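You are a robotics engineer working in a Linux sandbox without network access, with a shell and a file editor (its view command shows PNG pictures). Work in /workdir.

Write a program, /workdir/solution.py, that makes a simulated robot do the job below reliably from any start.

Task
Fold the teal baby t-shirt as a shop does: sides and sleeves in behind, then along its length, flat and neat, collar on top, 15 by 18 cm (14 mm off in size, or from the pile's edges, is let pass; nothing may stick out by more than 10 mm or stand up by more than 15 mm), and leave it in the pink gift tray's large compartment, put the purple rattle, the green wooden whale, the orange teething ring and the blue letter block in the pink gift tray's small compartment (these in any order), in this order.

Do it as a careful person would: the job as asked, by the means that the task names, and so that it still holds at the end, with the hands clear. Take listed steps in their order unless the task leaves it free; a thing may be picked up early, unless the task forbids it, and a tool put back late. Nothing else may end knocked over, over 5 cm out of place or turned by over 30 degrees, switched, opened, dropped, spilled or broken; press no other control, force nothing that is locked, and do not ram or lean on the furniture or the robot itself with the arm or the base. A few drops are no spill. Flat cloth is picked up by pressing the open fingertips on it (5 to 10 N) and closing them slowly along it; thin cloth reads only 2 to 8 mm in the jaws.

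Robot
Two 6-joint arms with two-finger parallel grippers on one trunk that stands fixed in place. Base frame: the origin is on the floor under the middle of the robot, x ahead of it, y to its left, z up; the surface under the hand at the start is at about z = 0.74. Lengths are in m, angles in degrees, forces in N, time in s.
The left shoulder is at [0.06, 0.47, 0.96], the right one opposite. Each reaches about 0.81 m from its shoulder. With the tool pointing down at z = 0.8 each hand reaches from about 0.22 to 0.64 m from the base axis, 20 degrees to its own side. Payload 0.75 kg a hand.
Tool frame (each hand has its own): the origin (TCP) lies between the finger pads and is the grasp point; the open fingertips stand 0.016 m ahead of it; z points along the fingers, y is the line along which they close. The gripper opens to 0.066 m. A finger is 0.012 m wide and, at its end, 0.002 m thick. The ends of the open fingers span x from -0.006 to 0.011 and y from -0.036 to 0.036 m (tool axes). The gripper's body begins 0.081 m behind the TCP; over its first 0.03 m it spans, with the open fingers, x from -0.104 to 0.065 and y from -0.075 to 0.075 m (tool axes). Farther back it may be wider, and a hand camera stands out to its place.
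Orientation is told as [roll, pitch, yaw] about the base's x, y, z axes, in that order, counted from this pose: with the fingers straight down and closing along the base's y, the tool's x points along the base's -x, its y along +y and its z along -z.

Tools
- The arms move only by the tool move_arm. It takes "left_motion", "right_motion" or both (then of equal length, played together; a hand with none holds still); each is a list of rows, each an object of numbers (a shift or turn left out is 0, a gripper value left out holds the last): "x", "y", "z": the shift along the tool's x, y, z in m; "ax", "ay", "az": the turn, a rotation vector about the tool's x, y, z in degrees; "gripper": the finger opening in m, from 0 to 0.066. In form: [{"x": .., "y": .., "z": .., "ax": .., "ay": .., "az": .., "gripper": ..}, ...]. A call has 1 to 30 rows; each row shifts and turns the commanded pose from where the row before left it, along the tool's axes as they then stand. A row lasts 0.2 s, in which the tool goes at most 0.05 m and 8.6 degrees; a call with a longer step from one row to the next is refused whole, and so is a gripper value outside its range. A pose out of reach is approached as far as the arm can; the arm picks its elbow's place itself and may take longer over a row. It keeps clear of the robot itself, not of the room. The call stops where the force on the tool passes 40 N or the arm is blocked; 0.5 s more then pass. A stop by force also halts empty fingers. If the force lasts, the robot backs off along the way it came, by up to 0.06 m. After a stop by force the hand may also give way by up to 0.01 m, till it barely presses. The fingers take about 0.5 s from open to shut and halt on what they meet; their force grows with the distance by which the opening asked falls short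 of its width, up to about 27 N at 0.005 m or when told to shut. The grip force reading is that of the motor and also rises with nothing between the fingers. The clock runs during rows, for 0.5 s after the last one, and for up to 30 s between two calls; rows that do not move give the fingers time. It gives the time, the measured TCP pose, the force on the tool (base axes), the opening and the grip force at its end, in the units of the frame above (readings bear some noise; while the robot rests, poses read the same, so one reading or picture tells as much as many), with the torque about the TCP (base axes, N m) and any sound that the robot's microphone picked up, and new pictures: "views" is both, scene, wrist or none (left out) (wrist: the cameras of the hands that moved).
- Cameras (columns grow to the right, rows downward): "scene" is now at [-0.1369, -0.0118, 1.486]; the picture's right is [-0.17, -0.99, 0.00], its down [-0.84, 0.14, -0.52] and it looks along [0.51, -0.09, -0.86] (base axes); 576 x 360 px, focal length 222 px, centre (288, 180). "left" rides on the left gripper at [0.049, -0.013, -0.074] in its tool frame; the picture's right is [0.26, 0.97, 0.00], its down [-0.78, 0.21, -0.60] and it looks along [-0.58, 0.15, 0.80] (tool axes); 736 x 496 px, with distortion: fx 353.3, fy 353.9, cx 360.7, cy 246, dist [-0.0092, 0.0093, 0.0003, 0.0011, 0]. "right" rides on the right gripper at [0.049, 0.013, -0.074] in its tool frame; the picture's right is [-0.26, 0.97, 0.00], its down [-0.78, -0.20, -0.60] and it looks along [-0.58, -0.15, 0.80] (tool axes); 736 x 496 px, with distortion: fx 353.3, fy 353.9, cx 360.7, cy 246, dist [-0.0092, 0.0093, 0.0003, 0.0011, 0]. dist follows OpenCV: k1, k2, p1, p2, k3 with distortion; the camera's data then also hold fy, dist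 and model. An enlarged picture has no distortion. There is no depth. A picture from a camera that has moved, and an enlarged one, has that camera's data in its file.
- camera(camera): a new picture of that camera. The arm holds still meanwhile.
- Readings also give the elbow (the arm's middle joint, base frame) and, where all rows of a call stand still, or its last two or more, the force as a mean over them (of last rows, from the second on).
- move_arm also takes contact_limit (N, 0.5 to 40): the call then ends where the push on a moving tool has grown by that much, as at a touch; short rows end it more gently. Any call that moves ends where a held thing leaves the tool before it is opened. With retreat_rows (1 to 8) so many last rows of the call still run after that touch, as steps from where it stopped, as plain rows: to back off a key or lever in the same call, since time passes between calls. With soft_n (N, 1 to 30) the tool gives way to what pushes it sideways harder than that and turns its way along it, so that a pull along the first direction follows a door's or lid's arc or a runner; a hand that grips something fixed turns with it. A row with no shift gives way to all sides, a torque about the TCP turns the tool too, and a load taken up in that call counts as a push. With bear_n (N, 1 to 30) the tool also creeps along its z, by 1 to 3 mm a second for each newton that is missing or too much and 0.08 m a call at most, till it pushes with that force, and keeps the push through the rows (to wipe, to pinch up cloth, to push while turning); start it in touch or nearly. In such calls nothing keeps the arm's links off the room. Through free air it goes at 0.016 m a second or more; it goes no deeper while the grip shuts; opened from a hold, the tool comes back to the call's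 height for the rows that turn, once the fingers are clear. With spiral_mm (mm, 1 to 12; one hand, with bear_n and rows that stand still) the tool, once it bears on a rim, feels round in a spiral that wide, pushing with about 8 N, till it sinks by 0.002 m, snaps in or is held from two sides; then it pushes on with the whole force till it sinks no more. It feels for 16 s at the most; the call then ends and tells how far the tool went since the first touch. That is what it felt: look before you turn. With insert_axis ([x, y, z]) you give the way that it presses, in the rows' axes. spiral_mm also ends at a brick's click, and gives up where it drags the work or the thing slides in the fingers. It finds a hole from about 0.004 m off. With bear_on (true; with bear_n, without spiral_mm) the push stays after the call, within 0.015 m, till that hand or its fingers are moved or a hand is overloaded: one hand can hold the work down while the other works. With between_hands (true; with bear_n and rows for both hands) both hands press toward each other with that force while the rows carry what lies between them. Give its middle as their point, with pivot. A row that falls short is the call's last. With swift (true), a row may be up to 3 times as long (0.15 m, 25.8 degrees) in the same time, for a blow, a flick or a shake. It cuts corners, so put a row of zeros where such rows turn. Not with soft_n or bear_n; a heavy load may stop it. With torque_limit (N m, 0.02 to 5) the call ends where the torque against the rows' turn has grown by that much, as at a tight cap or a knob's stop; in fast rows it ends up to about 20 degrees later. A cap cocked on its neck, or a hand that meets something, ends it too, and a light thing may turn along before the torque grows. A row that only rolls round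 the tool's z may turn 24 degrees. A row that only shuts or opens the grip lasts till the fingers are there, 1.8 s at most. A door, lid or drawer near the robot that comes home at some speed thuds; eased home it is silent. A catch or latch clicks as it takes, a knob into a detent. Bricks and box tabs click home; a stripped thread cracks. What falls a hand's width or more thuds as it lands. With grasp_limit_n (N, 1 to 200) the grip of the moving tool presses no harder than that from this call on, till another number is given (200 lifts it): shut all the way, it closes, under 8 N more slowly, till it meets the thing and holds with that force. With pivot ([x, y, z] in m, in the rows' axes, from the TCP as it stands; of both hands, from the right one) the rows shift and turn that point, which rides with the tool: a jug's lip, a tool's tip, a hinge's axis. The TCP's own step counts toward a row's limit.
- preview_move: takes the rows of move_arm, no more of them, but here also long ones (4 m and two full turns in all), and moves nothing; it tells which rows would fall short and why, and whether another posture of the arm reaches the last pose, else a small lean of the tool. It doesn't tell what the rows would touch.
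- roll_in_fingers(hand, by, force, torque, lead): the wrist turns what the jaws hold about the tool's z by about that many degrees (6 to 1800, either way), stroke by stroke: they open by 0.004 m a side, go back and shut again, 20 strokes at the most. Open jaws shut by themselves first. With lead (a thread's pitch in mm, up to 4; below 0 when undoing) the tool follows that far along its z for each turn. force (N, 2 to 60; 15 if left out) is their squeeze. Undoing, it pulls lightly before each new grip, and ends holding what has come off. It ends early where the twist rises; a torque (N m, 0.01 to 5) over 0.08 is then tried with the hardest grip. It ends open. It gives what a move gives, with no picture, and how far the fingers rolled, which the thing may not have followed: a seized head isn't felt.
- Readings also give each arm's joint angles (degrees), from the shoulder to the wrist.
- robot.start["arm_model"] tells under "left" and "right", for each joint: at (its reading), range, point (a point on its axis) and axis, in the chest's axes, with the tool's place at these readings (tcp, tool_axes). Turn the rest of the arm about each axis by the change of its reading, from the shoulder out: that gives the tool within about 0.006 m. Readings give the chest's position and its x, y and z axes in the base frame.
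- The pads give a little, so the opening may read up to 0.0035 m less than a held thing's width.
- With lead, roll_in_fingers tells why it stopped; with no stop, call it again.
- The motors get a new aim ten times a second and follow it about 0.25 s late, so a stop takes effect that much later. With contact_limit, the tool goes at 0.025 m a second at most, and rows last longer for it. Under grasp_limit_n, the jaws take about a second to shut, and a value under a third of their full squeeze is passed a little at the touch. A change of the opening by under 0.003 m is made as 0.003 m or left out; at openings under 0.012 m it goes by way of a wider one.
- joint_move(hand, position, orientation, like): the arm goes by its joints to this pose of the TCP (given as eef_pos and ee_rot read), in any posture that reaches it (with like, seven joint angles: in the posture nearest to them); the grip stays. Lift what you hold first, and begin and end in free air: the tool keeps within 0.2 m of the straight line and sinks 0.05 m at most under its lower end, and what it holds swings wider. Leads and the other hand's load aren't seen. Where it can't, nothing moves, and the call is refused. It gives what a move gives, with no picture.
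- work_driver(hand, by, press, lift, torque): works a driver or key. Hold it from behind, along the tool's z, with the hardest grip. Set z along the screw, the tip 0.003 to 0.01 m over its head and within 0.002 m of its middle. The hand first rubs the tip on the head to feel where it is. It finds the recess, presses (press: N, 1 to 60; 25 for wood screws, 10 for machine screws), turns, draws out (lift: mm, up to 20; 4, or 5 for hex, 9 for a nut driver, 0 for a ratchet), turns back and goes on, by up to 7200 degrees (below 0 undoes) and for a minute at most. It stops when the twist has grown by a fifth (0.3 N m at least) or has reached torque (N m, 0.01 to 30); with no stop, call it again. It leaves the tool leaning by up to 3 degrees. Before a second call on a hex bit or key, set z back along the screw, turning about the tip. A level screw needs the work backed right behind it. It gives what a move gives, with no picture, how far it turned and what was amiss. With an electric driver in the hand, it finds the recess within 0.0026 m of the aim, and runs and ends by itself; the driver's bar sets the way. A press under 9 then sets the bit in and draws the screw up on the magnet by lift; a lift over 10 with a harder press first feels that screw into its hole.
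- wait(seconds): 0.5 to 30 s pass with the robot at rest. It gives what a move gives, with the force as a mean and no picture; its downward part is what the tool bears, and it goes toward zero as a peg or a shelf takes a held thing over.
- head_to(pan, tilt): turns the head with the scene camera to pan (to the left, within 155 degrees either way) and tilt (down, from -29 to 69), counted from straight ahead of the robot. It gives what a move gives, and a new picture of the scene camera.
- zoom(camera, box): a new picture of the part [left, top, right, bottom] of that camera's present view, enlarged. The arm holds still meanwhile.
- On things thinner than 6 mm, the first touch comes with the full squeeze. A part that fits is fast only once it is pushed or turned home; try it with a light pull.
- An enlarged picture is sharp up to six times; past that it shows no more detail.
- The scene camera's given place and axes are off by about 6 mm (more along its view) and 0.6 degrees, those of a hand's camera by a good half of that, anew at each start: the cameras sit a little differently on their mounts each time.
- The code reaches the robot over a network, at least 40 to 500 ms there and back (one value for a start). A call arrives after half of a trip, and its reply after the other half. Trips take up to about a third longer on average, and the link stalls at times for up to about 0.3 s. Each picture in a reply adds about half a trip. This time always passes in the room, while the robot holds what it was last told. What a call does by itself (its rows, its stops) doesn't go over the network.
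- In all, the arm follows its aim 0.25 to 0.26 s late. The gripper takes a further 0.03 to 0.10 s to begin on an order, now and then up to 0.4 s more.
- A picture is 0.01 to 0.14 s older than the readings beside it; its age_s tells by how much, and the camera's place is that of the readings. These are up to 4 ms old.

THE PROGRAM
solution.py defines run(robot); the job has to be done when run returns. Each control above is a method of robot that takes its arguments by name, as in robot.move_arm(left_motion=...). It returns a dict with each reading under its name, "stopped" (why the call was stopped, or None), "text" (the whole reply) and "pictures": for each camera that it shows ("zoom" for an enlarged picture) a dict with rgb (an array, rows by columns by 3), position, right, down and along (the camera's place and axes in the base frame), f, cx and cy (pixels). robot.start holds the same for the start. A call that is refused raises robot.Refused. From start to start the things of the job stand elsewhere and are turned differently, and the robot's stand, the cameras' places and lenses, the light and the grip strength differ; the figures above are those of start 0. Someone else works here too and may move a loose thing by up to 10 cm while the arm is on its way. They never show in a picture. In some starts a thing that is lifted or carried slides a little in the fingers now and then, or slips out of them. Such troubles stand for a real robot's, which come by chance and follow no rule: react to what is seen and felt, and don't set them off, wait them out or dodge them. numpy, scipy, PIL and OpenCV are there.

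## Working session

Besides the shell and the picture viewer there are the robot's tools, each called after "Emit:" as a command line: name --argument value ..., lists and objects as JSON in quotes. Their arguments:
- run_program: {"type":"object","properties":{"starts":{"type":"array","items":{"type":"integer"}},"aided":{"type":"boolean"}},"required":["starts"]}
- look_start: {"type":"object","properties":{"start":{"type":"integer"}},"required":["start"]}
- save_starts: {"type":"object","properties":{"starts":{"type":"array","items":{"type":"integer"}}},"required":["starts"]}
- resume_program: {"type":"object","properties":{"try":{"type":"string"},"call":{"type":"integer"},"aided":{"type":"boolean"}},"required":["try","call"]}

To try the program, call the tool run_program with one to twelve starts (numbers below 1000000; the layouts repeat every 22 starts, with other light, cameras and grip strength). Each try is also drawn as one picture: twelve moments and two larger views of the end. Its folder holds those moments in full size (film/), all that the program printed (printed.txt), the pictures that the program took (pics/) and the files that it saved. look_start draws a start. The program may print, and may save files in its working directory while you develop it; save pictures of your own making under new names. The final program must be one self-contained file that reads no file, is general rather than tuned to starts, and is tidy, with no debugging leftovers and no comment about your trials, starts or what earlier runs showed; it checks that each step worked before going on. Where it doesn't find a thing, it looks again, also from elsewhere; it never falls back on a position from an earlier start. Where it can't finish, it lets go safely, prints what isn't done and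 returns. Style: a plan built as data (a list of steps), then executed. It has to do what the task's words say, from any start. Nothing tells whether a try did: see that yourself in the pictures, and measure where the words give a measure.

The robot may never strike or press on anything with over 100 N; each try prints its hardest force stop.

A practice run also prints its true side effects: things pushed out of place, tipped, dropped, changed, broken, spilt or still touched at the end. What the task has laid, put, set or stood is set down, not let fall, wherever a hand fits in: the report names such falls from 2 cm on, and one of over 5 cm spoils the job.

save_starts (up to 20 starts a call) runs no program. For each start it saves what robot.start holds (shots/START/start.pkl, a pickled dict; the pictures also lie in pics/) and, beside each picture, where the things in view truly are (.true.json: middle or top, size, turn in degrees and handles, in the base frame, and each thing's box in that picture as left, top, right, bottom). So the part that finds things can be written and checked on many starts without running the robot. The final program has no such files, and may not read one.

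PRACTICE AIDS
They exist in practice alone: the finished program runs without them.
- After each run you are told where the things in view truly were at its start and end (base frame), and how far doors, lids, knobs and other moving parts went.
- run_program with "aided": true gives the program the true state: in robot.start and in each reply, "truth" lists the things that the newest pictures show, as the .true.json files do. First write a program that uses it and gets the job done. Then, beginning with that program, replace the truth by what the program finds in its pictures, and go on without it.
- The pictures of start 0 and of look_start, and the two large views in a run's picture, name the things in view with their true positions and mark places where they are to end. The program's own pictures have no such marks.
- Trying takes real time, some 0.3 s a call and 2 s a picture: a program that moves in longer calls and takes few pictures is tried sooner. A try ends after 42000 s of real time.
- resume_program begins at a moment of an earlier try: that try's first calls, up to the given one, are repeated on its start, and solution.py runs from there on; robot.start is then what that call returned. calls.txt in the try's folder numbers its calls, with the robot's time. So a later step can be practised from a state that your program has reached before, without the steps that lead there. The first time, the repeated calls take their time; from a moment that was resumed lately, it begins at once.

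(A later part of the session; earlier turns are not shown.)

```bash
cd /workdir && cat dev/job.py
```

```text
# ------------------------------------------------------------ the work plan

HEAD_TILT = 52
PACK_LENGTH, PACK_WIDTH, TOLERANCE = 0.18, 0.15, 0.014

# Where the things are brought so that both hands reach them.
FOLD_STATION = {"left": Frame(0.31, -0.071, 22), "right": Frame(0.295, 0.074, -15)}
PACK_STATION = Frame(0.27, 0.11, 0)
TRAY_FOR_SHIRT = Frame(0.43, -0.08, 0)
TRAY_FOR_TOYS = Frame(0.33, 0.07, 0)
TRAY_LANE = -0.345


@dataclass
class Job:
    """What is known of the work so far."""
    rig: Rig
    attempt: int = 0                            # at the present step
    folds: dict = field(default_factory=dict)   # side: line of its fold
    toys: dict = field(default_factory=dict)    # toy: frame as last seen
    pack: Frame = None
    tray: Frame = None                          # as last seen
    home: Frame = None                          # where the tray belongs


# Places over the shirt from which the left hand's camera sees its outline: u, v, height, heading, tilt.
SURVEY = [(0.03, 0.19, 0.19, -40, 0), (0.03, 0.0, 0.13, 5, 0), (0.15, 0.09, 0.09, -30, 0),
          (0.21, 0.19, 0.11, -95, 0), (0.17, 0.0, 0.11, -50, 22)]


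def survey(job):
    """Look at the flat shirt with all cameras, to learn how the arms and cameras truly stand."""
    rig = job.rig
    rig.turn_head(0, HEAD_TILT)
    park(rig, HANDS, OPEN)
    shirt = find_shirt(rig, {})
    scene_views = [rig.look(shirt.at(0.17, 0), 0.65)]
    hand_views = {hand: [] for hand in HANDS}
    for hand in HANDS:
        for u, v, height, heading, tilt in SURVEY:
            tip = shirt.at(u, v * SIDE[hand], height)
            tip[0] = max(tip[0], 0.28)
            rig.go({hand: rig.arms[hand].leaned(tip, orient(heading * SIDE[hand], tilt))}, step=0.04, rest=1)
            hand_views[hand].append(rig.look_with(hand))
        park(rig, [hand])
    scene_views.append(rig.look(shirt.at(0.17, 0), 0.65))
    agreement = rig.calibrate(scene_views, hand_views, shirt)
    if min(agreement) < 0.5 or np.mean(agreement) < 0.85:
        raise Failure("the cameras do not agree on where the shirt lies")


# ---- the tray

def find_tray(job):
    for view in search(job.rig, job.tray.at(0.06, 0) if job.tray else vec(0.48, -0.3, TABLE), 0.7):
        tray, share = locate_tray(view)
        job.rig.keep(view, 'tray'); job.rig.note('tray', tray, round(share, 2), job.rig.thing('large compartment'))  #dbg
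        if share > 0.5:
            break
    else:
        raise Failure("the tray is not to be seen")
    job.tray = tray
    return tray


def drag_tray(job, goal, within=0.012):
    """Take the tray by its right wall and slide it to the goal."""
    rig, arm = job.rig, job.rig.arms["right"]

    def pose(at):
        return {"right": arm.level(at.at(0.04, -0.0935, 0.03), at.angle)}

    for _ in range(3):
        tray = find_tray(job)
        if tray.near(goal, within, 4):
            return
        lower(rig, pose(tray), [0.055, 0.032], 0.03)
        rig.go(pose(tray), step=0.01)
        rig.jaws(["right"], [0.015, 0.0, 0.0], grasp_limit_n=15)
        if 0.001 < rig.opening("right") < 0.008:
            rig.go(*[pose(tray.toward(goal, k)) for k in (1 / 3, 2 / 3, 1)], step=0.016, spin=3)
            rig.settle(["right"], 0.003, (1, 1, 0), 1)
            job.tray = goal
        rig.jaws(["right"], [0.024, 0.024], grasp_limit_n=200)
        withdraw(rig, ["right"])
    if not find_tray(job).near(goal, 2 * within, 8):
        raise Failure("the tray does not get to its place")


def make_room(job):
    """Move the tray and the toys out of the space that the folding needs."""
    tray = find_tray(job)
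    job.home = job.home or tray
    if tray.carry(TRAY_OUTLINE)[:, 1].max() > TRAY_LANE + 0.105:
        drag_tray(job, Frame(np.clip(tray.origin[0], 0.36, 0.5), TRAY_LANE, 0))
    clear_toys(job, [station.carry(SHIRT) for station in FOLD_STATION.values()], 0.012)


def bring_tray_for_toys(job):
    clear_toys(job, [TRAY_FOR_TOYS.carry(TRAY_OUTLINE)], 0.025)
    drag_tray(job, TRAY_FOR_TOYS)


def return_tray(job):
    drag_tray(job, job.home, 0.015)


# ---- the shirt

FOLD_AT = vec(0.03, 0.24)           # where along the shirt a side fold is measured: by the hem, by the sleeve
HALF_WIDTH = vec(0.066, 0.072)      # to aim at there; the folds relax a little later on


def bring_shirt(job, goal, spots):
    for _ in range(3):
        shirt = find_shirt(job.rig, job.folds)
        if shirt.near(goal, 0.013, 4):
            return shirt
        slide(job.rig, shirt, goal, spots)
    raise Failure("the shirt does not slide to its place")


def fold_side(job, hand):
    """Fold a side with its sleeve onto the back: this hand takes the cuff, the other one the seam by the hem."""
    rig, side, other = job.rig, SIDE[hand], OTHER[hand]
    if job.folds:
        shirt = bring_shirt(job, FOLD_STATION[hand], {other: (0.23, -0.045 * side, 0.01), hand: (0.12, 0.095 * side, 0.004)})
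        shirt, line = measure_fold(rig, shirt, job.folds, -side)
        job.folds[-side] = job.folds[-side] if line is None else line
        wanted = HALF_WIDTH + np.clip(HALF_WIDTH - np.polyval(job.folds[-side], FOLD_AT), -0.006, 0.006)
    else:
        shirt = bring_shirt(job, FOLD_STATION[hand], {h: (0.17, 0.09 * SIDE[h], 0.004) for h in HANDS})
        wanted = HALF_WIDTH - 0.003
    depth = 0.016 + 0.003 * job.attempt
    grasps, creases = {}, {}
    for h, (u, v), skew in ((other, (0.018, 0.1356), 0), (hand, (0.229, 0.197), 32)):
        out = unit(shirt.angle + side * (90 + skew))
        point = shirt.at(u, side * v, 0.002) - out * depth
        axes = rolled(orient(shirt.angle + side * skew), out, 8)
        grasps[h] = point, out, rig.arms[h].leaned(point + 0.01 * out, axes, shirt.angle)[1]
        creases[h] = shirt.local(point)

    def ends(lines, high=0.0):
        (hem_u, hem_v), (cuff_u, cuff_v) = creases[other], creases[hand]
        seam = shirt.at(hem_u, 2 * side * lines[0] - hem_v, 0.012 + high)
        cuff = shirt.at(cuff_u, 2 * side * lines[1] - cuff_v, (0.02 if job.folds else 0.012) + high)
        return {other: (seam, rolled(rig.arms[other].level(seam, shirt.angle)[1], side * shirt.v, -25)),
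                hand: rig.arms[hand].level(cuff, shirt.angle - 32 * side, 42)}

    pinch(rig, grasps, depth + 0.007, 6)
    lines = wanted + vec(0.004, 0.008)
    carry_over(rig, ends(lines, 0.006), 0.8)
    for _ in range(3):
        shirt, line = measure_fold(rig, shirt, job.folds, side)
        excess = np.zeros(2) if line is None else np.polyval(line, FOLD_AT) - wanted
        lines = np.maximum(lines - np.clip(0.8 * excess, 0, 0.01), wanted - vec(0.016, 0.008))
        rig.note('wanted', wanted, 'lines', lines, 'tilts', [rig.lean(e[1]) for e in ends(lines).values()])  #dbg
        rig.go(ends(lines), step=0.008)
        if excess.max() < 0.003:
            break
    for h in grasps: rig.snap_hand('end', h)  #dbg
    rig.jaws(HANDS, [0.012, 0.024, 0.024])
    withdraw(rig, HANDS)
    shirt, line = measure_fold(rig, shirt, job.folds, side)
    rig.shirt_truth(shirt)  #dbg
    if line is None or np.polyval(line, FOLD_AT).max() > 0.1:
        raise Failure("the side has not stayed folded")
    job.folds[side] = line


def find_pack(job):
    view = job.rig.look(job.pack.at(0.09, 0), 0.45)
    job.pack, length, width = measure_pack(view, job.pack, TABLE + 0.008)
    job.rig.keep(view, 'pack'); job.rig.note('pack', job.pack, 'len %.3f wid %.3f' % (length, width)); job.rig.shirt_truth(job.pack)  #dbg
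    return length, width


def fold_length(job):
    """Take the hem at both sides and lay it on the shoulders."""
    rig, shirt = job.rig, find_shirt(job.rig, job.folds)
    depth = 0.022 + 0.003 * job.attempt

    def poses(u, height, middle, roll=0):
        return {hand: rig.arms[hand].leaned(shirt.at(u, middle + 0.046 * SIDE[hand], height), rolled(
            orient(shirt.angle - 90 * SIDE[hand], 30), -shirt.u, roll), shirt.angle) for hand in HANDS}

    hem, shoulders = np.polyval(job.folds[1] - job.folds[-1], [0.01, 0.33]) / 2
    pinch(rig, {hand: (tip, -shirt.u, axes) for hand, (tip, axes) in poses(depth, 0.005, hem, 8).items()},
          depth + 0.007, 8)
    rig.go(poses(0.025, 0.04, hem, 8), step=0.012)
    view = rig.look(shirt.at(0.17, 0), 0.6)
    points = view.points(cloth_edge(view, count=400), CLOTH)
    shirt, share = fit_outline(points[shirt.local(points)[:, 0] > 0.12], folded_outline(job.folds), shirt, 0.006)
    rig.keep(view, 'lifted'); rig.note('lifted', shirt, share, 'tilts', [rig.lean(e[1]) for e in poses(0.346 - depth, 0.024, shoulders).values()])  #dbg
    carry_over(rig, poses(0.346 - depth, 0.024, shoulders), 0.55, 22)
    rig.settle(HANDS, 0.003, (1, 1, 0), 1)
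    rig.snap('laid', shirt.at(0.27, 0), 0.4)  #dbg
    rig.jaws(HANDS, [0.014, 0.03, 0.03])
    rig.go({hand: rig.arms[hand].leaned(tip + vec(0, 0.015 * SIDE[hand], 0.07), axes)
            for hand in HANDS for tip, axes in [rig.arms[hand].aim]}, step=0.02)
    park(rig, HANDS)
    job.pack = Frame(*shirt.at(0.175, 0)[:2], shirt.angle)
    length, width = find_pack(job)
    if length > PACK_LENGTH + 0.04:
        raise Failure("the hem has not stayed on the shoulders")


def bring_pack(job):
    for _ in range(3):
        find_pack(job)
        if job.pack.near(PACK_STATION, 0.016, 6):
            return
        slide(job.rig, job.pack, PACK_STATION, {"left": (0.08, 0.012, 0.012)}, 5)
        job.pack = PACK_STATION
    raise Failure("the folded shirt does not slide to its place")


# The way of the pack's folded end into the tray, u and height: the pack turns over as it is drawn across the rim.
LAY_IN = [(-0.135, 0.17), (-0.107, 0.155), (-0.05, 0.11), (-0.01, 0.07), (0.025, 0.035), (0.058, 0.017)]


def lay_in(job):
    """Lift the pack by its folded end and lay it in the large compartment, collar on top."""
    rig = job.rig
    drag_tray(job, TRAY_FOR_SHIRT)
    find_pack(job)
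    pack, tray, depth = job.pack, job.tray, 0.03 + 0.003 * job.attempt

    def poses(at, u, height, roll=0):
        return {hand: rig.arms[hand].leaned(at.at(u, 0.048 * SIDE[hand], height), rolled(
            orient(heading, 30), -at.u, roll), heading) for hand in HANDS for heading in [at.angle - 90 * SIDE[hand]]}

    pinch(rig, {hand: (tip, -pack.u, axes) for hand, (tip, axes) in poses(pack, depth, 0.008, 9).items()},
          depth + 0.01, 8)
    rig.go(poses(pack, 0.015, 0.04), poses(pack, 0.02, 0.12), poses(pack, 0.02, 0.2), step=0.015)
    rig.snap('hang', pack.at(0.02, 0, 0.12), 0.45)  #dbg
    rig.go(poses(tray, LAY_IN[0][0], 0.22), step=0.02, spin=4)
    check_hold(rig, HANDS)
    rig.go(*[poses(tray, u, height) for u, height in LAY_IN], step=0.012)
    rig.settle(HANDS, 0.003, (1, 1, 0), 1)
    rig.jaws(HANDS, [0.016, 0.03, 0.04, 0.04])
    rig.go(poses(tray, 0.06, 0.05), poses(tray, 0.06, 0.13), step=0.012)
    park(rig, HANDS)
#dbg{
    rig.snap('done', tray.at(0, 0), 0.35); rig.shirt_truth(tray)
    rig.go({'right': rig.arms['right'].leaned(tray.at(0.06, -0.02, 0.16), orient(tray.angle))}, opening=OPEN, step=0.04, rest=1); rig.snap_hand('top', 'right')
    rig.go({'right': rig.arms['right'].leaned(tray.at(-0.06, -0.02, 0.16), orient(tray.angle, -15))}, step=0.04, rest=1); rig.snap_hand('top', 'right')
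    park(rig, ['right'])
#dbg}


# ---- the toys

BODY = np.array([(0.065, 0, -0.097), (-0.104, 0, -0.097), (0, 0.085, -0.097), (0, -0.085, -0.097)])
ROBOT_FRONT, ROOM_LEFT = 0.178, 0.66    # the gripper's body stays between these


def footprint(toy, frame):
    return hull(frame.carry(toy.shapes[0])[:, :2])


def find_toy(job, toy):
    """Look for a toy with the scene camera, and with the left hand's where the robot hides the table."""
    rig = job.rig
    last = job.toys[toy].origin if toy in job.toys else vec(0.45, 0.35, TABLE)
    for view in search(rig, last, 0.8):
        frame, _ = locate(view, toy)
        if frame:
            view = rig.look(frame.origin, 0.3)
            closer, share = locate(view, toy)
            rig.keep(view, toy.name.split()[-1]); rig.note(toy.name, closer, round(share, 2), rig.thing(toy.name))  #dbg
            job.toys[toy] = closer or frame
            return job.toys[toy]
    for y in (0.5, 0.36, 0.22, 0.08):
        rig.go({"left": (vec(0.27, y, TABLE + 0.13), orient(0, -25))}, opening=OPEN, step=0.04, rest=1)
        frame, _ = locate(rig.look_with("left"), toy)
        if frame:
            job.toys[toy] = frame
            return frame
    raise Failure(f"the {toy.name} is not to be seen")


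def jaw_opening(toy):
    return min(OPEN, toy.width + 0.024)


def in_free_space(pose):
    body = pose[0] + BODY @ pose[1].T
    return body[:, 0].min() > ROBOT_FRONT and body[:, 1].max() < ROOM_LEFT


def grip_pose(toy, frame, axes, opening, floor=0.0):
    """The pose in which the fingers flank the toy's middle and stay off the ground."""
    middle = toy.shapes[0][:, 2].mean()
    height = max(toy.grip, 0.002 + abs(axes[2, 1]) * opening / 2 + abs(axes[2, 0]) * 0.008)
    return frame.at(0, 0, floor + middle) + axes[:, 2] * (middle - height) / -axes[2, 2], axes


def choose_grip(job, toy, frame):
    """The most upright pose in reach for gripping the toy, with its fingers clear of the things around."""
    arm, opening = job.rig.arms["left"], jaw_opening(toy)
    others = [footprint(other, seen) for other, seen in job.toys.items() if other is not toy]
    others.append(footprint(TRAY, job.tray))
    azimuth, options = bearing(frame.origin - arm.shoulder), []
    for heading in frame.angle + np.arange(0, 360, toy.period):
        if abs(wrap(heading - azimuth)) > 115:
            continue
        for skew, lean in product((0, -20, 20) if toy.period > 45 else (0,), range(0, 49, 3)):
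            if options and lean + abs(skew) > min(cost for cost, _ in options):
                continue
            for toward in {azimuth, 180, heading + skew, heading + skew + 180}:
                axes = turn(np.radians(lean) * unit(toward - 90)) @ orient(heading + skew)
                pose = grip_pose(toy, frame, axes, opening)
                if arm.reaches(pose) and in_free_space(pose):
                    fingers = [(pose[0] + side * (opening / 2 + 0.004) * axes[:, 1])[:2] for side in (1, -1)]
                    crowding = max(max(inside(fingers, other).max() + 0.012, 0) for other in others)
                    options.append((max(lean, 3 * lean - 66) + abs(skew) + 90 * abs(axes[2, 1]) + 3000 * crowding
                                    + abs(wrap(heading - azimuth)) / 15, pose))
    if not options:
        raise Failure(f"the {toy.name} is out of reach")
    return min(options, key=lambda option: option[0])[1]


def pick(job, toy):
    """Grip a toy and lift it a little. Returns the tool's pitch along the toy."""
    rig, arm = job.rig, job.rig.arms["left"]
    pose = choose_grip(job, toy, job.toys[toy])
    for _ in range(4):
        tip, axes = pose
        hover = tip + 0.03 * UP - 0.045 * axes[:, 2], axes
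        stepped_back = hover[0] + 0.025 * axes[:, 0], axes
        hover = arm.leaned(*(stepped_back if in_free_space(stepped_back) else hover))
        rig.go({"left": arm.leaned(hover[0] + 0.04 * UP, axes)}, {"left": hover}, opening=OPEN, step=0.04, rest=1)
        view = rig.look_with("left")
        frame, share = locate(view, toy)
        rig.keep(view, 'hover'); rig.note('hover', frame, round(share, 2))  #dbg
        if frame is None:
            raise Failure(f"the {toy.name} is no longer where it was")
        job.toys[toy], pose = frame, choose_grip(job, toy, frame)
        if share > 0.6 and np.linalg.norm(pose[0] - tip) < 0.015:
            break
    tip, axes = pose
    rig.note('grip lean', rig.lean(axes), 'roll %.0f' % np.degrees(axes[2, 1]))  #dbg
    rig.go({"left": (tip - 0.04 * axes[:, 2], axes)}, opening=jaw_opening(toy), step=0.02)
    rig.settle(["left"], 0.002, (1, 1, 0), 1)
    rig.go({"left": pose}, step=0.008)
    rig.settle(["left"], 0.003, tries=1)
    rig.jaws(["left"], [toy.width + 0.006, 0.0, 0.0], grasp_limit_n=20)
    rig.untrim(["left"])
    rig.go({"left": arm.leaned(tip + 0.03 * UP, axes)}, step=0.015)
    rig.snap_hand('held', 'left')  #dbg
    if abs(rig.opening("left") - toy.width) > 0.01:
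        raise Failure(f"the hand has missed the {toy.name}")
    return np.degrees(np.arcsin(-axes[2, 0]))


def set_down(job, toy, frame, pitch, floor=0.0, by_way_of=()):
    """Carry the gripped toy over the points to the frame, and let go of it on the ground."""
    rig, arm = job.rig, job.rig.arms["left"]
    axes = arm.leaned(frame.at(0, 0, floor + toy.grip), orient(frame.angle, pitch))[1]
    tip, axes = grip_pose(toy, frame, axes, toy.width, floor)
    high = tip[2] + 0.066
    way = [(rig.arms["left"].aim[0], rig.arms["left"].aim[1]), *[(point, axes) for point in by_way_of], (tip, axes)]
    rig.go(*[{"left": arm.leaned(vec(*point[:2], high + 0.008), turned)} for point, turned in way], step=0.025)
    rig.settle(["left"], 0.002, (1, 1, 0), 2)
    rig.snap('over', tip, 0.3)  #dbg
    if abs(rig.opening("left") - toy.width) > 0.01:
        raise Failure(f"the {toy.name} has slipped from the hand")
    for height in (0.03, 0.012, 0.0):
        rig.go({"left": (tip + height * UP, axes)}, step=0.01)
        miss = rig.where("left")[0] - arm.aim[0]
        if miss[2] > 0.014:
            raise Failure(f"the {toy.name} has met something on its way down")
        arm.trim = np.clip(arm.trim - miss * (0.6, 0.6, 0), -0.012, 0.012)
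    rig.settle(["left"], 0.002, (0, 0, 1), 1)
    rig.snap_hand('down', 'left')  #dbg
    rig.jaws(["left"], [min(OPEN, rig.opening("left") + 0.012)] * 2, grasp_limit_n=200)
    rig.go({"left": (tip - 0.03 * axes[:, 2], axes)}, {"left": arm.leaned(tip - 0.03 * axes[:, 2] + 0.06 * UP, axes)},
           step=0.015)
    rig.untrim(["left"])
    job.toys[toy] = frame


def free_spot(job, toy):
    """The nearest place left of the work space that is well clear of the other toys."""
    spots = [vec(x, y, TABLE) for x in np.arange(0.33, 0.54, 0.02) for y in np.arange(0.33, 0.52, 0.02)]

    def cost(spot):
        room = min(-inside(spot[:2], footprint(other, seen))[0] for other, seen in job.toys.items() if other is not toy)
        return np.linalg.norm(spot - job.toys[toy].origin) - 20 * min(room, 0.07)

    return Frame(*min(spots, key=cost)[:2], 0)


def clear_toys(job, outlines, margin):
    """Set those toys aside that lie within the margin of any of the outlines."""
    for toy in TOYS:
        find_toy(job, toy)
    for toy in TOYS:
        if any(inside(footprint(toy, job.toys[toy]), outline[:, :2]).max() > -margin for outline in outlines):
            pitch = pick(job, toy)
            set_down(job, toy, free_spot(job, toy), pitch)
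    park(job.rig, ["left"])


def is_stowed(job, toy):
    """Whether the scene camera shows the toy down in the small compartment."""
    view = job.rig.look(job.tray.at(0.166, 0), 0.3)
    job.rig.keep(view, 'stowed'); job.rig.note(job.rig.thing(toy.name))  #dbg
    pixels = blob(view, toy)
    return pixels is not None and inside(job.tray.local(view.points(pixels.mean(0), TABLE + 0.02)), SMALL)[0] > 0


def stow(job, toy):
    """Put a toy in its place in the small compartment."""
    rig, tray = job.rig, find_tray(job)
    if not is_stowed(job, toy):
        find_toy(job, toy)
        pitch = pick(job, toy)
        if not -20 < pitch < 35:
            set_down(job, toy, free_spot(job, toy), pitch)
            pitch = pick(job, toy)
        set_down(job, toy, Frame(*tray.at(*toy.place)[:2], tray.angle), np.clip(pitch, 0, 15), FLOOR,
                 [tray.at(toy.place[0], 0.16)])
        park(rig, ["left"])
        if not is_stowed(job, toy):
            raise Failure(f"the {toy.name} is not in the small compartment")


# ---- running it

def let_go(rig):
    """Lower what the hands hold until it rests, open them and take them away."""
    low = [hand for hand in HANDS if rig.where(hand)[0][2] < 0.95 or abs(rig.where(hand)[0][1]) < 0.4]
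    holding = [hand for hand in low if rig.reply[hand + "_grasp_force"] > 5 and rig.opening(hand) > 0.0006]
    if holding:
        drop = min(rig.where(hand)[0][2] for hand in holding) - TABLE - 0.008
        rig.go(rig.shifted(holding, -max(drop, 0) * UP), step=0.01, contact_limit=12, may_stop=True)
    for hand in low:
        rig.jaws([hand], [min(OPEN, rig.opening(hand) + 0.016)] * 2, grasp_limit_n=200, may_stop=True)
    if low:
        withdraw(rig, low)


def make_plan():
    """The steps in their order: what each is for, the function that does and checks it, and its arguments."""
    return [
        ("survey the flat shirt", survey),
        ("make room for the folding", make_room),
        ("fold the left side and sleeve in", fold_side, "left"),
        ("fold the right side and sleeve in", fold_side, "right"),
        ("fold the shirt along its length", fold_length),
        ("bring the folded shirt near", bring_pack),
        ("lay the shirt in the large compartment", lay_in),
        ("bring the tray to the toys", bring_tray_for_toys),
        *[(f"put the {toy.name} in the small compartment", stow, toy) for toy in TOYS],
        ("put the tray back", return_tray),
    ]


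def carry_out(job, purpose, action, *arguments):
    """Do a step, afresh where it fails. Returns whether it is done."""
    for job.attempt in range(4):
        job.rig.note('STEP', purpose, job.attempt); save_job(job, purpose)  #dbg
        try:
            action(job, *arguments)
            return True
        except (Failure, job.rig.robot.Refused) as trouble:
            print(f"Trying to {purpose}: {trouble}")
            job.rig.note('FAILED', trouble)  #dbg
            try:
                let_go(job.rig)
            except (Failure, job.rig.robot.Refused) as trouble:
                print(f"Taking the hands away: {trouble}")
    return False


def run(robot):
    job, plan = Job(Rig(robot)), make_plan()
    job, plan = dev_setup(robot)  #dbg
    for number, step in enumerate(plan):
        if not carry_out(job, *step):
            print("Not done:", "; ".join(purpose for purpose, *_ in plan[number:]))
            return
    print("Done.")
#dbg{
def save_job(job, purpose):
    rig = job.rig
    F = lambda f: f and (*f.origin[:2], f.angle)
    state = dict(purpose=purpose, reply={k: v for k, v in rig.reply.items() if k not in ('pictures', 'truth')}, arms={h: dict(a.__dict__) for h, a in rig.arms.items()}, scene_errors=rig.scene_errors,
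                 folds=job.folds, toys={t.name: F(f) for t, f in job.toys.items()}, frames={k: F(getattr(job, k)) for k in ('pack', 'tray', 'home')}, calls=CALLS[0])
    with open('job.pkl', 'ab') as f: pickle.dump(state, f)
    rig.note('CALL', CALLS[0])
CALLS = [0]
class Counting:
    def __init__(self, robot): self.__dict__['robot'] = robot
    def __getattr__(self, name):
        v = getattr(self.robot, name)
        if name in ('start', 'Refused'): return v
        def call(**kw):
            CALLS[0] += 1
            return v(**kw)
        return call
def load_job(robot, folder, calls):
    with open('/workdir/runs/%s/job.pkl' % folder, 'rb') as f:
        while True:
            st = pickle.load(f)
            if st['calls'] == calls: break
    rig = Rig.__new__(Rig); rig.robot = Counting(robot); rig.reply = st['reply']; rig.scene_errors = st['scene_errors']; CALLS[0] = calls
    rig.arms = {}
    for h, d in st['arms'].items(): rig.arms[h] = Arm.__new__(Arm); rig.arms[h].__dict__.update(d)
    rig.t0 = time.time(); rig.count = 0; rig.truth = None
    rig.turn_head(0, HEAD_TILT)
    job = Job(rig, 0, st['folds'], {t: Frame(*st['toys'][t.name]) for t in TOYS if t.name in st['toys']}, *[f and Frame(*f) for f in st['frames'].values()])
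    return job, st['purpose']
#dbg}
```

```bash
cd /workdir && cat dev/things.py && cat dev/sheet.py && ls runs | tail -20 && grep '^#' runs/021_start34/log.txt | cut -c1-260 | tail -60
```

```text
# ------------------------------------------------------- the tray and toys

def prism(outline, height):
    return np.array([(u, v, z) for u, v in outline for z in (0, height)])


def rectangle(near, far, half_width):
    return np.array([(near, -half_width), (far, -half_width), (far, half_width), (near, half_width)])


def balls(centres, radius):
    """Points on balls that rest on the ground."""
    sphere = [np.cos(rise) * unit(around) + np.sin(rise) * UP
              for around in range(0, 360, 30) for rise in np.radians([-60, -30, 0, 30, 60])]
    return np.concatenate([vec(u, v, radius) + radius * np.array(sphere) for u, v in centres])


@dataclass(eq=False)
class Thing:
    """A rigid thing. Its frame has the origin under the place to grip and u along its length."""
    name: str
    hues: tuple         # OpenCV hue: middle and half range
    saturation: tuple   # the least, for its colour and for pale parts
    shapes: list        # its corner points, for each way that it can lie
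    period: float       # it can be gripped again after this turn
    width: float = 0    # between the jaws
    grip: float = 0     # height of the fingertips
    place: tuple = ()   # in the tray's frame


RIM, FLOOR = 0.05, 0.004
TRAY_OUTLINE = rectangle(-0.111, 0.225, 0.095)      # the origin is the middle of the large compartment
LARGE, SMALL = rectangle(-0.107, 0.107, 0.092), rectangle(0.109, 0.223, 0.092)
WHALE = np.array([(0.023, 0.004), (0.018, 0.012), (0.009, 0.016), (-0.022, 0.016), (-0.032, 0.008), (-0.04, -0.013),
                  (-0.03, -0.016), (0.003, -0.016), (0.015, -0.012), (0.022, -0.005)])
TRAY = Thing("pink gift tray", (174, 12), (62, 62), [prism(TRAY_OUTLINE, RIM)], 180)
TOYS = [
    Thing("purple rattle", (139, 14), (80, 80), [balls([(-0.033, 0), (0.033, 0)], 0.0168)], 180, 0.015, 0.005,
          (0.166, -0.06)),
    Thing("green wooden whale", (61, 12), (105, 105), [prism(WHALE, 0.02), prism(WHALE * (1, -1), 0.02)], 180, 0.032, 0.005,
          (0.166, -0.014)),
    Thing("orange teething ring", (12, 4), (150, 150), [balls([0.018 * unit(a)[:2] for a in range(0, 360, 30)], 0.008)], 15,
          0.052, 0.003, (0.143, 0.044)),
    Thing("blue letter block", (109, 8), (80, 30), [prism(rectangle(-0.018, 0.018, 0.018), 0.036)], 90, 0.036, 0.012,
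          (0.197, 0.046)),
]


def inside(points, polygon):
    """How far 2D points lie inside a polygon; negative outside."""
    contour = np.asarray(polygon, np.float32)
    return np.array([cv2.pointPolygonTest(contour, (float(u), float(v)), True) for u, v in np.atleast_2d(points)])


def colour_mask(view, thing):
    """Pixels of the thing's colour, with the paler ones of its hue right beside them."""
    hue, saturation, value = cv2.split(cv2.cvtColor(cv2.GaussianBlur(view.rgb, (0, 0), 0.7), cv2.COLOR_RGB2HSV))
    hued = abs(wrap(hue - float(thing.hues[0]), 180)) <= thing.hues[1]
    strong = (hued & (saturation > thing.saturation[0]) & (value > 55)).astype(np.uint8)
    return strong | (cv2.dilate(strong, box(9)) & hued & (saturation > thing.saturation[1]) & (value > 90))


def blob(view, thing):
    """The pixels of the largest patch of the thing's colour on the table, and of the patches close to it."""
    mask = cv2.morphologyEx(cv2.morphologyEx(colour_mask(view, thing), cv2.MORPH_CLOSE, box(3)), cv2.MORPH_OPEN, box(3))
    count, labels, stats, centres = cv2.connectedComponentsWithStats(mask)
    if count < 2:
        return None
    points = view.points(centres[1:], TABLE + 0.015)
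    areas = stats[1:, 4] * ((points - view.place) @ view.axes[:, 2] / view.focal[0]) ** 2
    areas *= (points[:, 1] > -0.56) & (np.hypot(points[:, 0], points[:, 1]) < 1.05) & (stats[1:, 4] > 12)
    if areas.max() < 0.0002:
        return None
    close = np.linalg.norm(points - points[areas.argmax()], axis=1) < np.ptp(thing.shapes[0][:, 0])
    return np.argwhere(np.isin(labels, 1 + np.flatnonzero(close & (areas > 0.05 * areas.max()))))[:, ::-1]


def hull(points):
    return points[cv2.convexHull(points.astype(np.float32), returnPoints=False)[:, 0]].astype(float)


def perimeter(polygon):
    return np.cumsum([0, *np.linalg.norm(np.roll(polygon, -1, 0) - polygon, axis=1)])


def unhidden(view, pixels):
    """Those of the pixels that border neither on the robot nor on the picture's edge."""
    hsv = cv2.cvtColor(cv2.GaussianBlur(view.rgb, (0, 0), 1.2), cv2.COLOR_RGB2HSV)
    robot = cv2.morphologyEx(((hsv[..., 2] < 85) & (hsv[..., 1] < 75)).astype(np.uint8), cv2.MORPH_OPEN, box(7))
    robot[[0, -1]], robot[:, [0, -1]] = 1, 1
    col, row = np.round(pixels).astype(int).T
    return pixels[cv2.dilate(robot, box(9))[row, col] == 0]


def locate(view, thing, floor=0.0):
    """The thing's frame and the share of its silhouette that the picture confirms, or (None, 0)."""
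    pixels = blob(view, thing)
    if pixels is None:
        return None, 0
    seen = hull(pixels)
    marks = perimeter(seen)
    outline = unhidden(view, np.column_stack(
        [np.interp(np.linspace(0, marks[-1], 60, False), marks, [*side, side[0]]) for side in seen.T]))
    if len(outline) < 12:
        return None, 0
    middle = view.points(pixels.mean(0), TABLE + floor + thing.shapes[0][:, 2].mean())[0]
    scale = 0.002 * view.focal[0] / ((middle - view.place) @ view.axes[:, 2])

    def silhouette(state, shape):
        return hull(view.pixels(Frame(*state).carry(shape) + floor * UP))

    def fit(shape, angle):
        guess = vec(*(middle - shape[:, 0].mean() * unit(angle))[:2], angle)
        return least_squares(lambda state: outline_distance(outline, silhouette(state, shape)) / scale, guess,
                             x_scale=[0.01, 0.01, 10], loss="soft_l1", max_nfev=15)

    turns = np.arange(0, 360 if len(thing.shapes) > 1 else thing.period, 45)
    best, shape = min(((fit(shape, angle), shape) for shape in thing.shapes for angle in turns),
                      key=lambda pair: pair[0].cost)
    whole = min(1, marks[-1] / perimeter(silhouette(best.x, shape))[-1])
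    return Frame(*best.x[:2], wrap(best.x[2])), whole * np.sum(abs(best.fun) < 2) / 60


def locate_tray(view):
    """As locate, with the divider telling the tray's ends apart."""
    tray, share = locate(view, TRAY)
    if tray is None:
        return None, 0
    pink = colour_mask(view, TRAY)

    def divider(frame):
        pixels = view.pixels([frame.at(0.108, v, 0.04) for v in np.linspace(-0.06, 0.06, 13)])
        col, row = np.clip(np.round(pixels), 0, vec(*pink.shape[::-1]) - 1).astype(int).T
        return pink[row, col].mean()

    turned = Frame(*tray.at(2 * TRAY_OUTLINE[:, 0].mean(), 0)[:2], wrap(tray.angle + 180))
    return max(tray, turned, key=divider), share
import sys, glob, cv2, numpy as np, os
import os
if os.path.exists("/workdir/tmp/a.png"): os.remove("/workdir/tmp/a.png")
def sheet(files, out, cols=3, w=576):
    ims=[]
    for f in files:
        im=cv2.imread(f); h=int(w*360/576)
        k=min(w/im.shape[1],h/im.shape[0]); im=cv2.resize(im,None,fx=k,fy=k,interpolation=cv2.INTER_AREA if k<1 else cv2.INTER_CUBIC)
        c=np.zeros((h,w,3),np.uint8); c[:im.shape[0],:im.shape[1]]=im[:h,:w]
        lab=os.path.basename(os.path.dirname(f))[:14]+' '+os.path.basename(f)[:-4]
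        cv2.putText(c,lab,(4,14),0,0.45,(0,0,0),3); cv2.putText(c,lab,(4,14),0,0.45,(255,255,255),1); ims.append(c)
    while len(ims)%cols: ims.append(np.zeros_like(ims[0]))
    cv2.imwrite(out,np.vstack([np.hstack(ims[i:i+cols]) for i in range(0,len(ims),cols)]))
if __name__=='__main__':
    cols=int(sys.argv[1]); w=int(sys.argv[2]); files=[f for p in sys.argv[3:] for f in sorted(glob.glob(p))]
    sheet(files,'/workdir/tmp/a.png',cols,w); print(len(files))
012_start48
012_start70
012_start92
013_start114
014_start114
015_start114
016_start114
017_start114
018_start114
019_start114
020_start1
020_start12
020_start15
020_start16
020_start2
020_start21
020_start6
020_start9
021_start34
021_start39
# shirt Frame(0.3122, -0.0233, 14.5) 0.9
# shirt Frame(0.2889, 0.0026, 6.4) 0.95
# FAILED the shirt does not slide to its place
# STEP fold the right side and sleeve in 1
# CALL 110
# shirt Frame(0.2927, 0.0077, 4.8) 0.95
# shirt Frame(0.2922, 0.0207, 1.5) 0.98
# shirt Frame(0.2904, 0.0211, 1.2) 1.0
# FAILED the shirt does not slide to its place
# STEP fold the right side and sleeve in 2
# CALL 140
# shirt Frame(0.2910, 0.0305, -1.8) 1.0
# shirt Frame(0.2901, 0.0339, -2.5) 1.0
# shirt Frame(0.2873, 0.0689, -12.7) 0.99
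# fold 1 Frame(0.2879, 0.0700, -13.0) 0.97 461 (array([0.0548, 0.0562]), array([0.02, 0.31]))
# fold -1 Frame(0.2859, 0.0620, -13.1) 1.0 375 (array([0.0784, 0.0784]), array([0.02, 0.25]))
# wanted [0.072 0.078] lines [0.0709048  0.08564575] tilts [25, 28]
# fold -1 Frame(0.2858, 0.0619, -13.1) 1.0 367 (array([0.0782, 0.0785]), array([0.02, 0.25]))
# wanted [0.072 0.078] lines [0.06594864 0.08527673] tilts [25, 28]
# fold -1 Frame(0.2864, 0.0648, -14.1) 1.0 358 (array([0.0746, 0.0776]), array([0.02, 0.25]))
# wanted [0.072 0.078] lines [0.06387365 0.08527673] tilts [25, 28]
# fold -1 Frame(0.2930, 0.0837, -19.6) 0.85 719 (array([0.0811, 0.0777]), array([0.02, 0.31]))
# truth top 0.768 corners [330 -81] [349  42] [ 2 54] [  0 -76] own [  5 -37   7] [ 4 -6 16] [262 -68  19] [265  37  27] neck [336  -5]
# STEP fold the shirt along its length 0
# CALL 187
# shirt Frame(0.2926, 0.0837, -19.6) 0.9
# lifted Frame(0.2740, 0.0997, -20.9) 0.9908814589665653 tilts [41, 30]
# pack Frame(0.4544, 0.0243, -22.3) len 0.179 wid 0.147
# truth top 0.780 corners [154 -71] [168  54] [-5 61] [  2 -72] own [166 -16   6] [162  15   5] [ 85 -59  14] [90 51 12] neck [158   7]
# STEP bring the folded shirt near 0
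# CALL 209
# pack Frame(0.4541, 0.0242, -22.1) len 0.179 wid 0.148
# truth top 0.780 corners [154 -71] [168  54] [-5 62] [  2 -72] own [166 -16   6] [162  15   5] [ 86 -59  14] [91 51 12] neck [158   7]
# pack Frame(0.2596, 0.1089, 4.4) len 0.175 wid 0.142
# truth top 0.773 corners [  1 -67] [155 -70] [157  69] [-2 66] own [163 -10   5] [163  14   4] [ 85 -57  14] [93 54 11] neck [160   8]
# STEP lay the shirt in the large compartment 0
# CALL 219
# tray Frame(0.3600, -0.3440, 0.3) 0.99 {'name': "pink gift tray's large compartment", 'top': [0.353, -0.343, 0.744], 'size': [0.184, 0.214], 'yaw': -90.0}
# tray Frame(0.4346, -0.0792, -0.7) 0.99 {'name': "pink gift tray's large compartment", 'top': [0.43, -0.08, 0.744], 'size': [0.184, 0.214], 'yaw': -91.0}
# pack Frame(0.2594, 0.1093, 4.2) len 0.175 wid 0.142
# truth top 0.773 corners [  2 -68] [155 -70] [157  69] [-2 66] own [163 -10   5] [163  14   4] [ 86 -57  14] [93 54 11] neck [161   8]
# FAILED the left hand holds no cloth
# STEP lay the shirt in the large compartment 1
# CALL 248
# tray Frame(0.4347, -0.0792, -0.7) 0.99 {'name': "pink gift tray's large compartment", 'top': [0.43, -0.08, 0.744], 'size': [0.184, 0.214], 'yaw': -91.0}
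# pack Frame(0.2597, 0.1092, 4.0) len 0.170 wid 0.140
# truth top 0.779 corners [  3 -62] [154 -70] [157  70] [-3 65] own [159 -20   5] [163  14   4] [ 86 -56  14] [92 54 12] neck [159   9]
# FAILED the left hand holds no cloth
# STEP lay the shirt in the large compartment 2
# CALL 266
# tray Frame(0.4347, -0.0791, -0.7) 0.99 {'name': "pink gift tray's large compartment", 'top': [0.43, -0.08, 0.744], 'size': [0.184, 0.214], 'yaw': -91.0}
# pack Frame(0.2593, 0.1091, 4.1) len 0.171 wid 0.140
# truth top 0.778 corners [  3 -61] [154 -70] [157  70] [-2 65] own [160 -21   5] [163  13   4] [ 86 -56  15] [93 53 12] neck [161   7]
# FAILED the left hand holds no cloth
# STEP lay the shirt in the large compartment 3
# CALL 284
# tray Frame(0.4347, -0.0792, -0.7) 0.99 {'name': "pink gift tray's large compartment", 'top': [0.43, -0.08, 0.744], 'size': [0.184, 0.214], 'yaw': -91.0}
# pack Frame(0.2594, 0.1090, 4.1) len 0.171 wid 0.140
# truth top 0.778 corners [  3 -61] [154 -70] [157  70] [-2 65] own [160 -21   5] [163  13   4] [ 86 -56  14] [93 53 12] neck [161   7]
# FAILED the right hand holds no cloth
```

```bash
cd /workdir && ls runs/021_start34 | head -100 && grep '^#' runs/021_start39/log.txt | cut -c1-220 | tail -50
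```

```text
calls.txt
d001_shirt.jpg
d002_tray.jpg
d003_tray.jpg
d004_tray.jpg
d005_rattle.jpg
d006_whale.jpg
d007_ring.jpg
d008_block.jpg
d009_shirt.jpg
d010_shirt.jpg
d011_press_r.jpg
d012_press_l.jpg
d013_shut_r.jpg
d014_shut_l.jpg
d015_fold.jpg
d016_end_r.jpg
d017_end_l.jpg
d018_fold.jpg
d019_shirt.jpg
d020_shirt.jpg
d021_shirt.jpg
d022_shirt.jpg
d023_shirt.jpg
d024_shirt.jpg
d025_shirt.jpg
d026_shirt.jpg
d027_shirt.jpg
d028_fold.jpg
d029_press_l.jpg
d030_press_r.jpg
d031_shut_l.jpg
d032_shut_r.jpg
d033_fold.jpg
d034_fold.jpg
d035_fold.jpg
d036_end_l.jpg
d037_end_r.jpg
d038_fold.jpg
d039_shirt.jpg
d040_press_l.jpg
d041_press_r.jpg
d042_shut_l.jpg
d043_shut_r.jpg
d044_lifted.jpg
d045_laid.jpg
d046_pack.jpg
d047_pack.jpg
d048_pack.jpg
d049_tray.jpg
d050_tray.jpg
d051_pack.jpg
d052_press_l.jpg
d053_press_r.jpg
d054_shut_l.jpg
d055_shut_r.jpg
d056_tray.jpg
d057_pack.jpg
d058_press_l.jpg
d059_press_r.jpg
d060_shut_l.jpg
d061_shut_r.jpg
d062_tray.jpg
d063_pack.jpg
d064_press_l.jpg
d065_press_r.jpg
d066_shut_l.jpg
d067_shut_r.jpg
d068_tray.jpg
d069_pack.jpg
d070_press_l.jpg
d071_press_r.jpg
d072_shut_l.jpg
d073_shut_r.jpg
film
film.png
job.pkl
log.txt
pics
printed.txt
solution.py
trace.pkl
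views.pkl
# STEP survey the flat shirt 0
# CALL 0
# shirt Frame(0.1778, 0.0799, -4.1) 1.0
# calib Frame(0.2008, 0.0768, -4.0) [1.   1.   0.93 0.99 0.97 0.99 1.   1.   1.   0.88 0.94 1.  ] [73, 73, 71, 75, 77, 72, 80, 72, 74, 73, 72, 76] 
# STEP make room for the folding 0
# CALL 27
# tray Frame(0.4187, -0.2967, 1.3) 1.0 {'name': "pink gift tray's large compartment", 'top': [0.414, -0.291, 0.744], 'size': [0.184, 0.214], 'yaw': -88.0}
# tray Frame(0.4187, -0.2967, 1.3) 1.0 {'name': "pink gift tray's large compartment", 'top': [0.414, -0.291, 0.744], 'size': [0.184, 0.214], 'yaw': -88.0}
# tray Frame(0.4172, -0.3509, 0.5) 1.0 {'name': "pink gift tray's large compartment", 'top': [0.413, -0.345, 0.744], 'size': [0.184, 0.214], 'yaw': -89.0}
# purple rattle Frame(0.3384, 0.3265, -175.9) 0.98 {'name': 'purple rattle', 'centre': [0.334, 0.328, 0.756], 'size': [0.096, 0.036, 0.031], 'yaw': 6.0, 'tilt': 0, 'foot_top_z': [0.74, 0.771]}
# green wooden whale Frame(0.6168, 0.3457, -127.0) 0.97 {'name': 'green wooden whale', 'centre': [0.614, 0.355, 0.75], 'size': [0.063, 0.02, 0.032], 'yaw': -125.0, 'tilt': 90, 'foot_top_z': [0.74, 0.76]}
# orange teething ring Frame(0.5536, 0.2321, 1.0) 1.0 {'name': 'orange teething ring', 'centre': [0.547, 0.234, 0.748], 'size': [0.052, 0.049, 0.016], 'yaw': -157.0, 'tilt': 0, 'foot_top_z': [0.74, 0.756]}
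# blue letter block Frame(0.4856, 0.4419, 11.6) 0.94 {'name': 'blue letter block', 'centre': [0.478, 0.441, 0.758], 'size': [0.036, 0.036, 0.036], 'yaw': -83.0, 'tilt': 0, 'foot_top_z': [0.74, 0.776]}
# hover Frame(0.5515, 0.2314, -0.8) 1.0
# grip lean 0 roll 0
# STEP fold the left side and sleeve in 0
# CALL 66
# shirt Frame(0.2007, 0.0770, -4.0) 1.0
# shirt Frame(0.3109, -0.0757, 22.2) 1.0
# fold 1 Frame(0.3031, -0.0668, 23.0) 1.0 533 (array([0.0585, 0.0602]), array([0.02, 0.22]))
# wanted [0.063 0.069] lines [0.067 0.077] tilts [25, 31]
# fold 1 Frame(0.3006, -0.0673, 27.2) 1.0 446 (array([0.0595, 0.0607]), array([0.02, 0.31]))
# truth top 0.763 corners [   4 -133] [ 268 -203] [343  66] [ 3 63] own [   4 -133    2] [17  2 23] [267 -67  16] [ 268 -203    2] neck [343   4]
# STEP fold the right side and sleeve in 0
# CALL 98
# shirt Frame(0.3010, -0.0668, 27.1) 1.0
# shirt Frame(0.2876, 0.0790, -14.5) 1.0
# fold 1 Frame(0.2861, 0.0775, -14.8) 0.99 469 (array([0.0618, 0.0656]), array([0.02, 0.31]))
# fold -1 Frame(0.2825, 0.0662, -14.6) 1.0 361 (array([0.0684, 0.0711]), array([0.02, 0.24]))
# wanted [0.07017943 0.078     ] lines [0.07417943 0.086     ] tilts [25, 28]
# fold -1 Frame(0.2814, 0.0702, -15.9) 1.0 752 (array([0.0709, 0.073 ]), array([0.02, 0.31]))
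# truth top 0.765 corners [329 -74] [339  64] [-2 61] [ -1 -69] own [  4 -13  14] [ 5  3 18] [260 -60  16] [261  48  23] neck [338   1]
# STEP fold the shirt along its length 0
# CALL 131
# shirt Frame(0.2812, 0.0703, -15.9) 1.0
# FAILED the left hand holds no cloth
# STEP fold the shirt along its length 1
# CALL 148
# shirt Frame(0.2814, 0.0702, -15.8) 1.0
# FAILED the left hand holds no cloth
# STEP fold the shirt along its length 2
# CALL 165
# shirt Frame(0.2814, 0.0702, -15.9) 1.0
# FAILED the left hand holds no cloth
# STEP fold the shirt along its length 3
# CALL 182
# shirt Frame(0.2813, 0.0702, -15.9) 1.0
# FAILED the left hand holds no cloth
```

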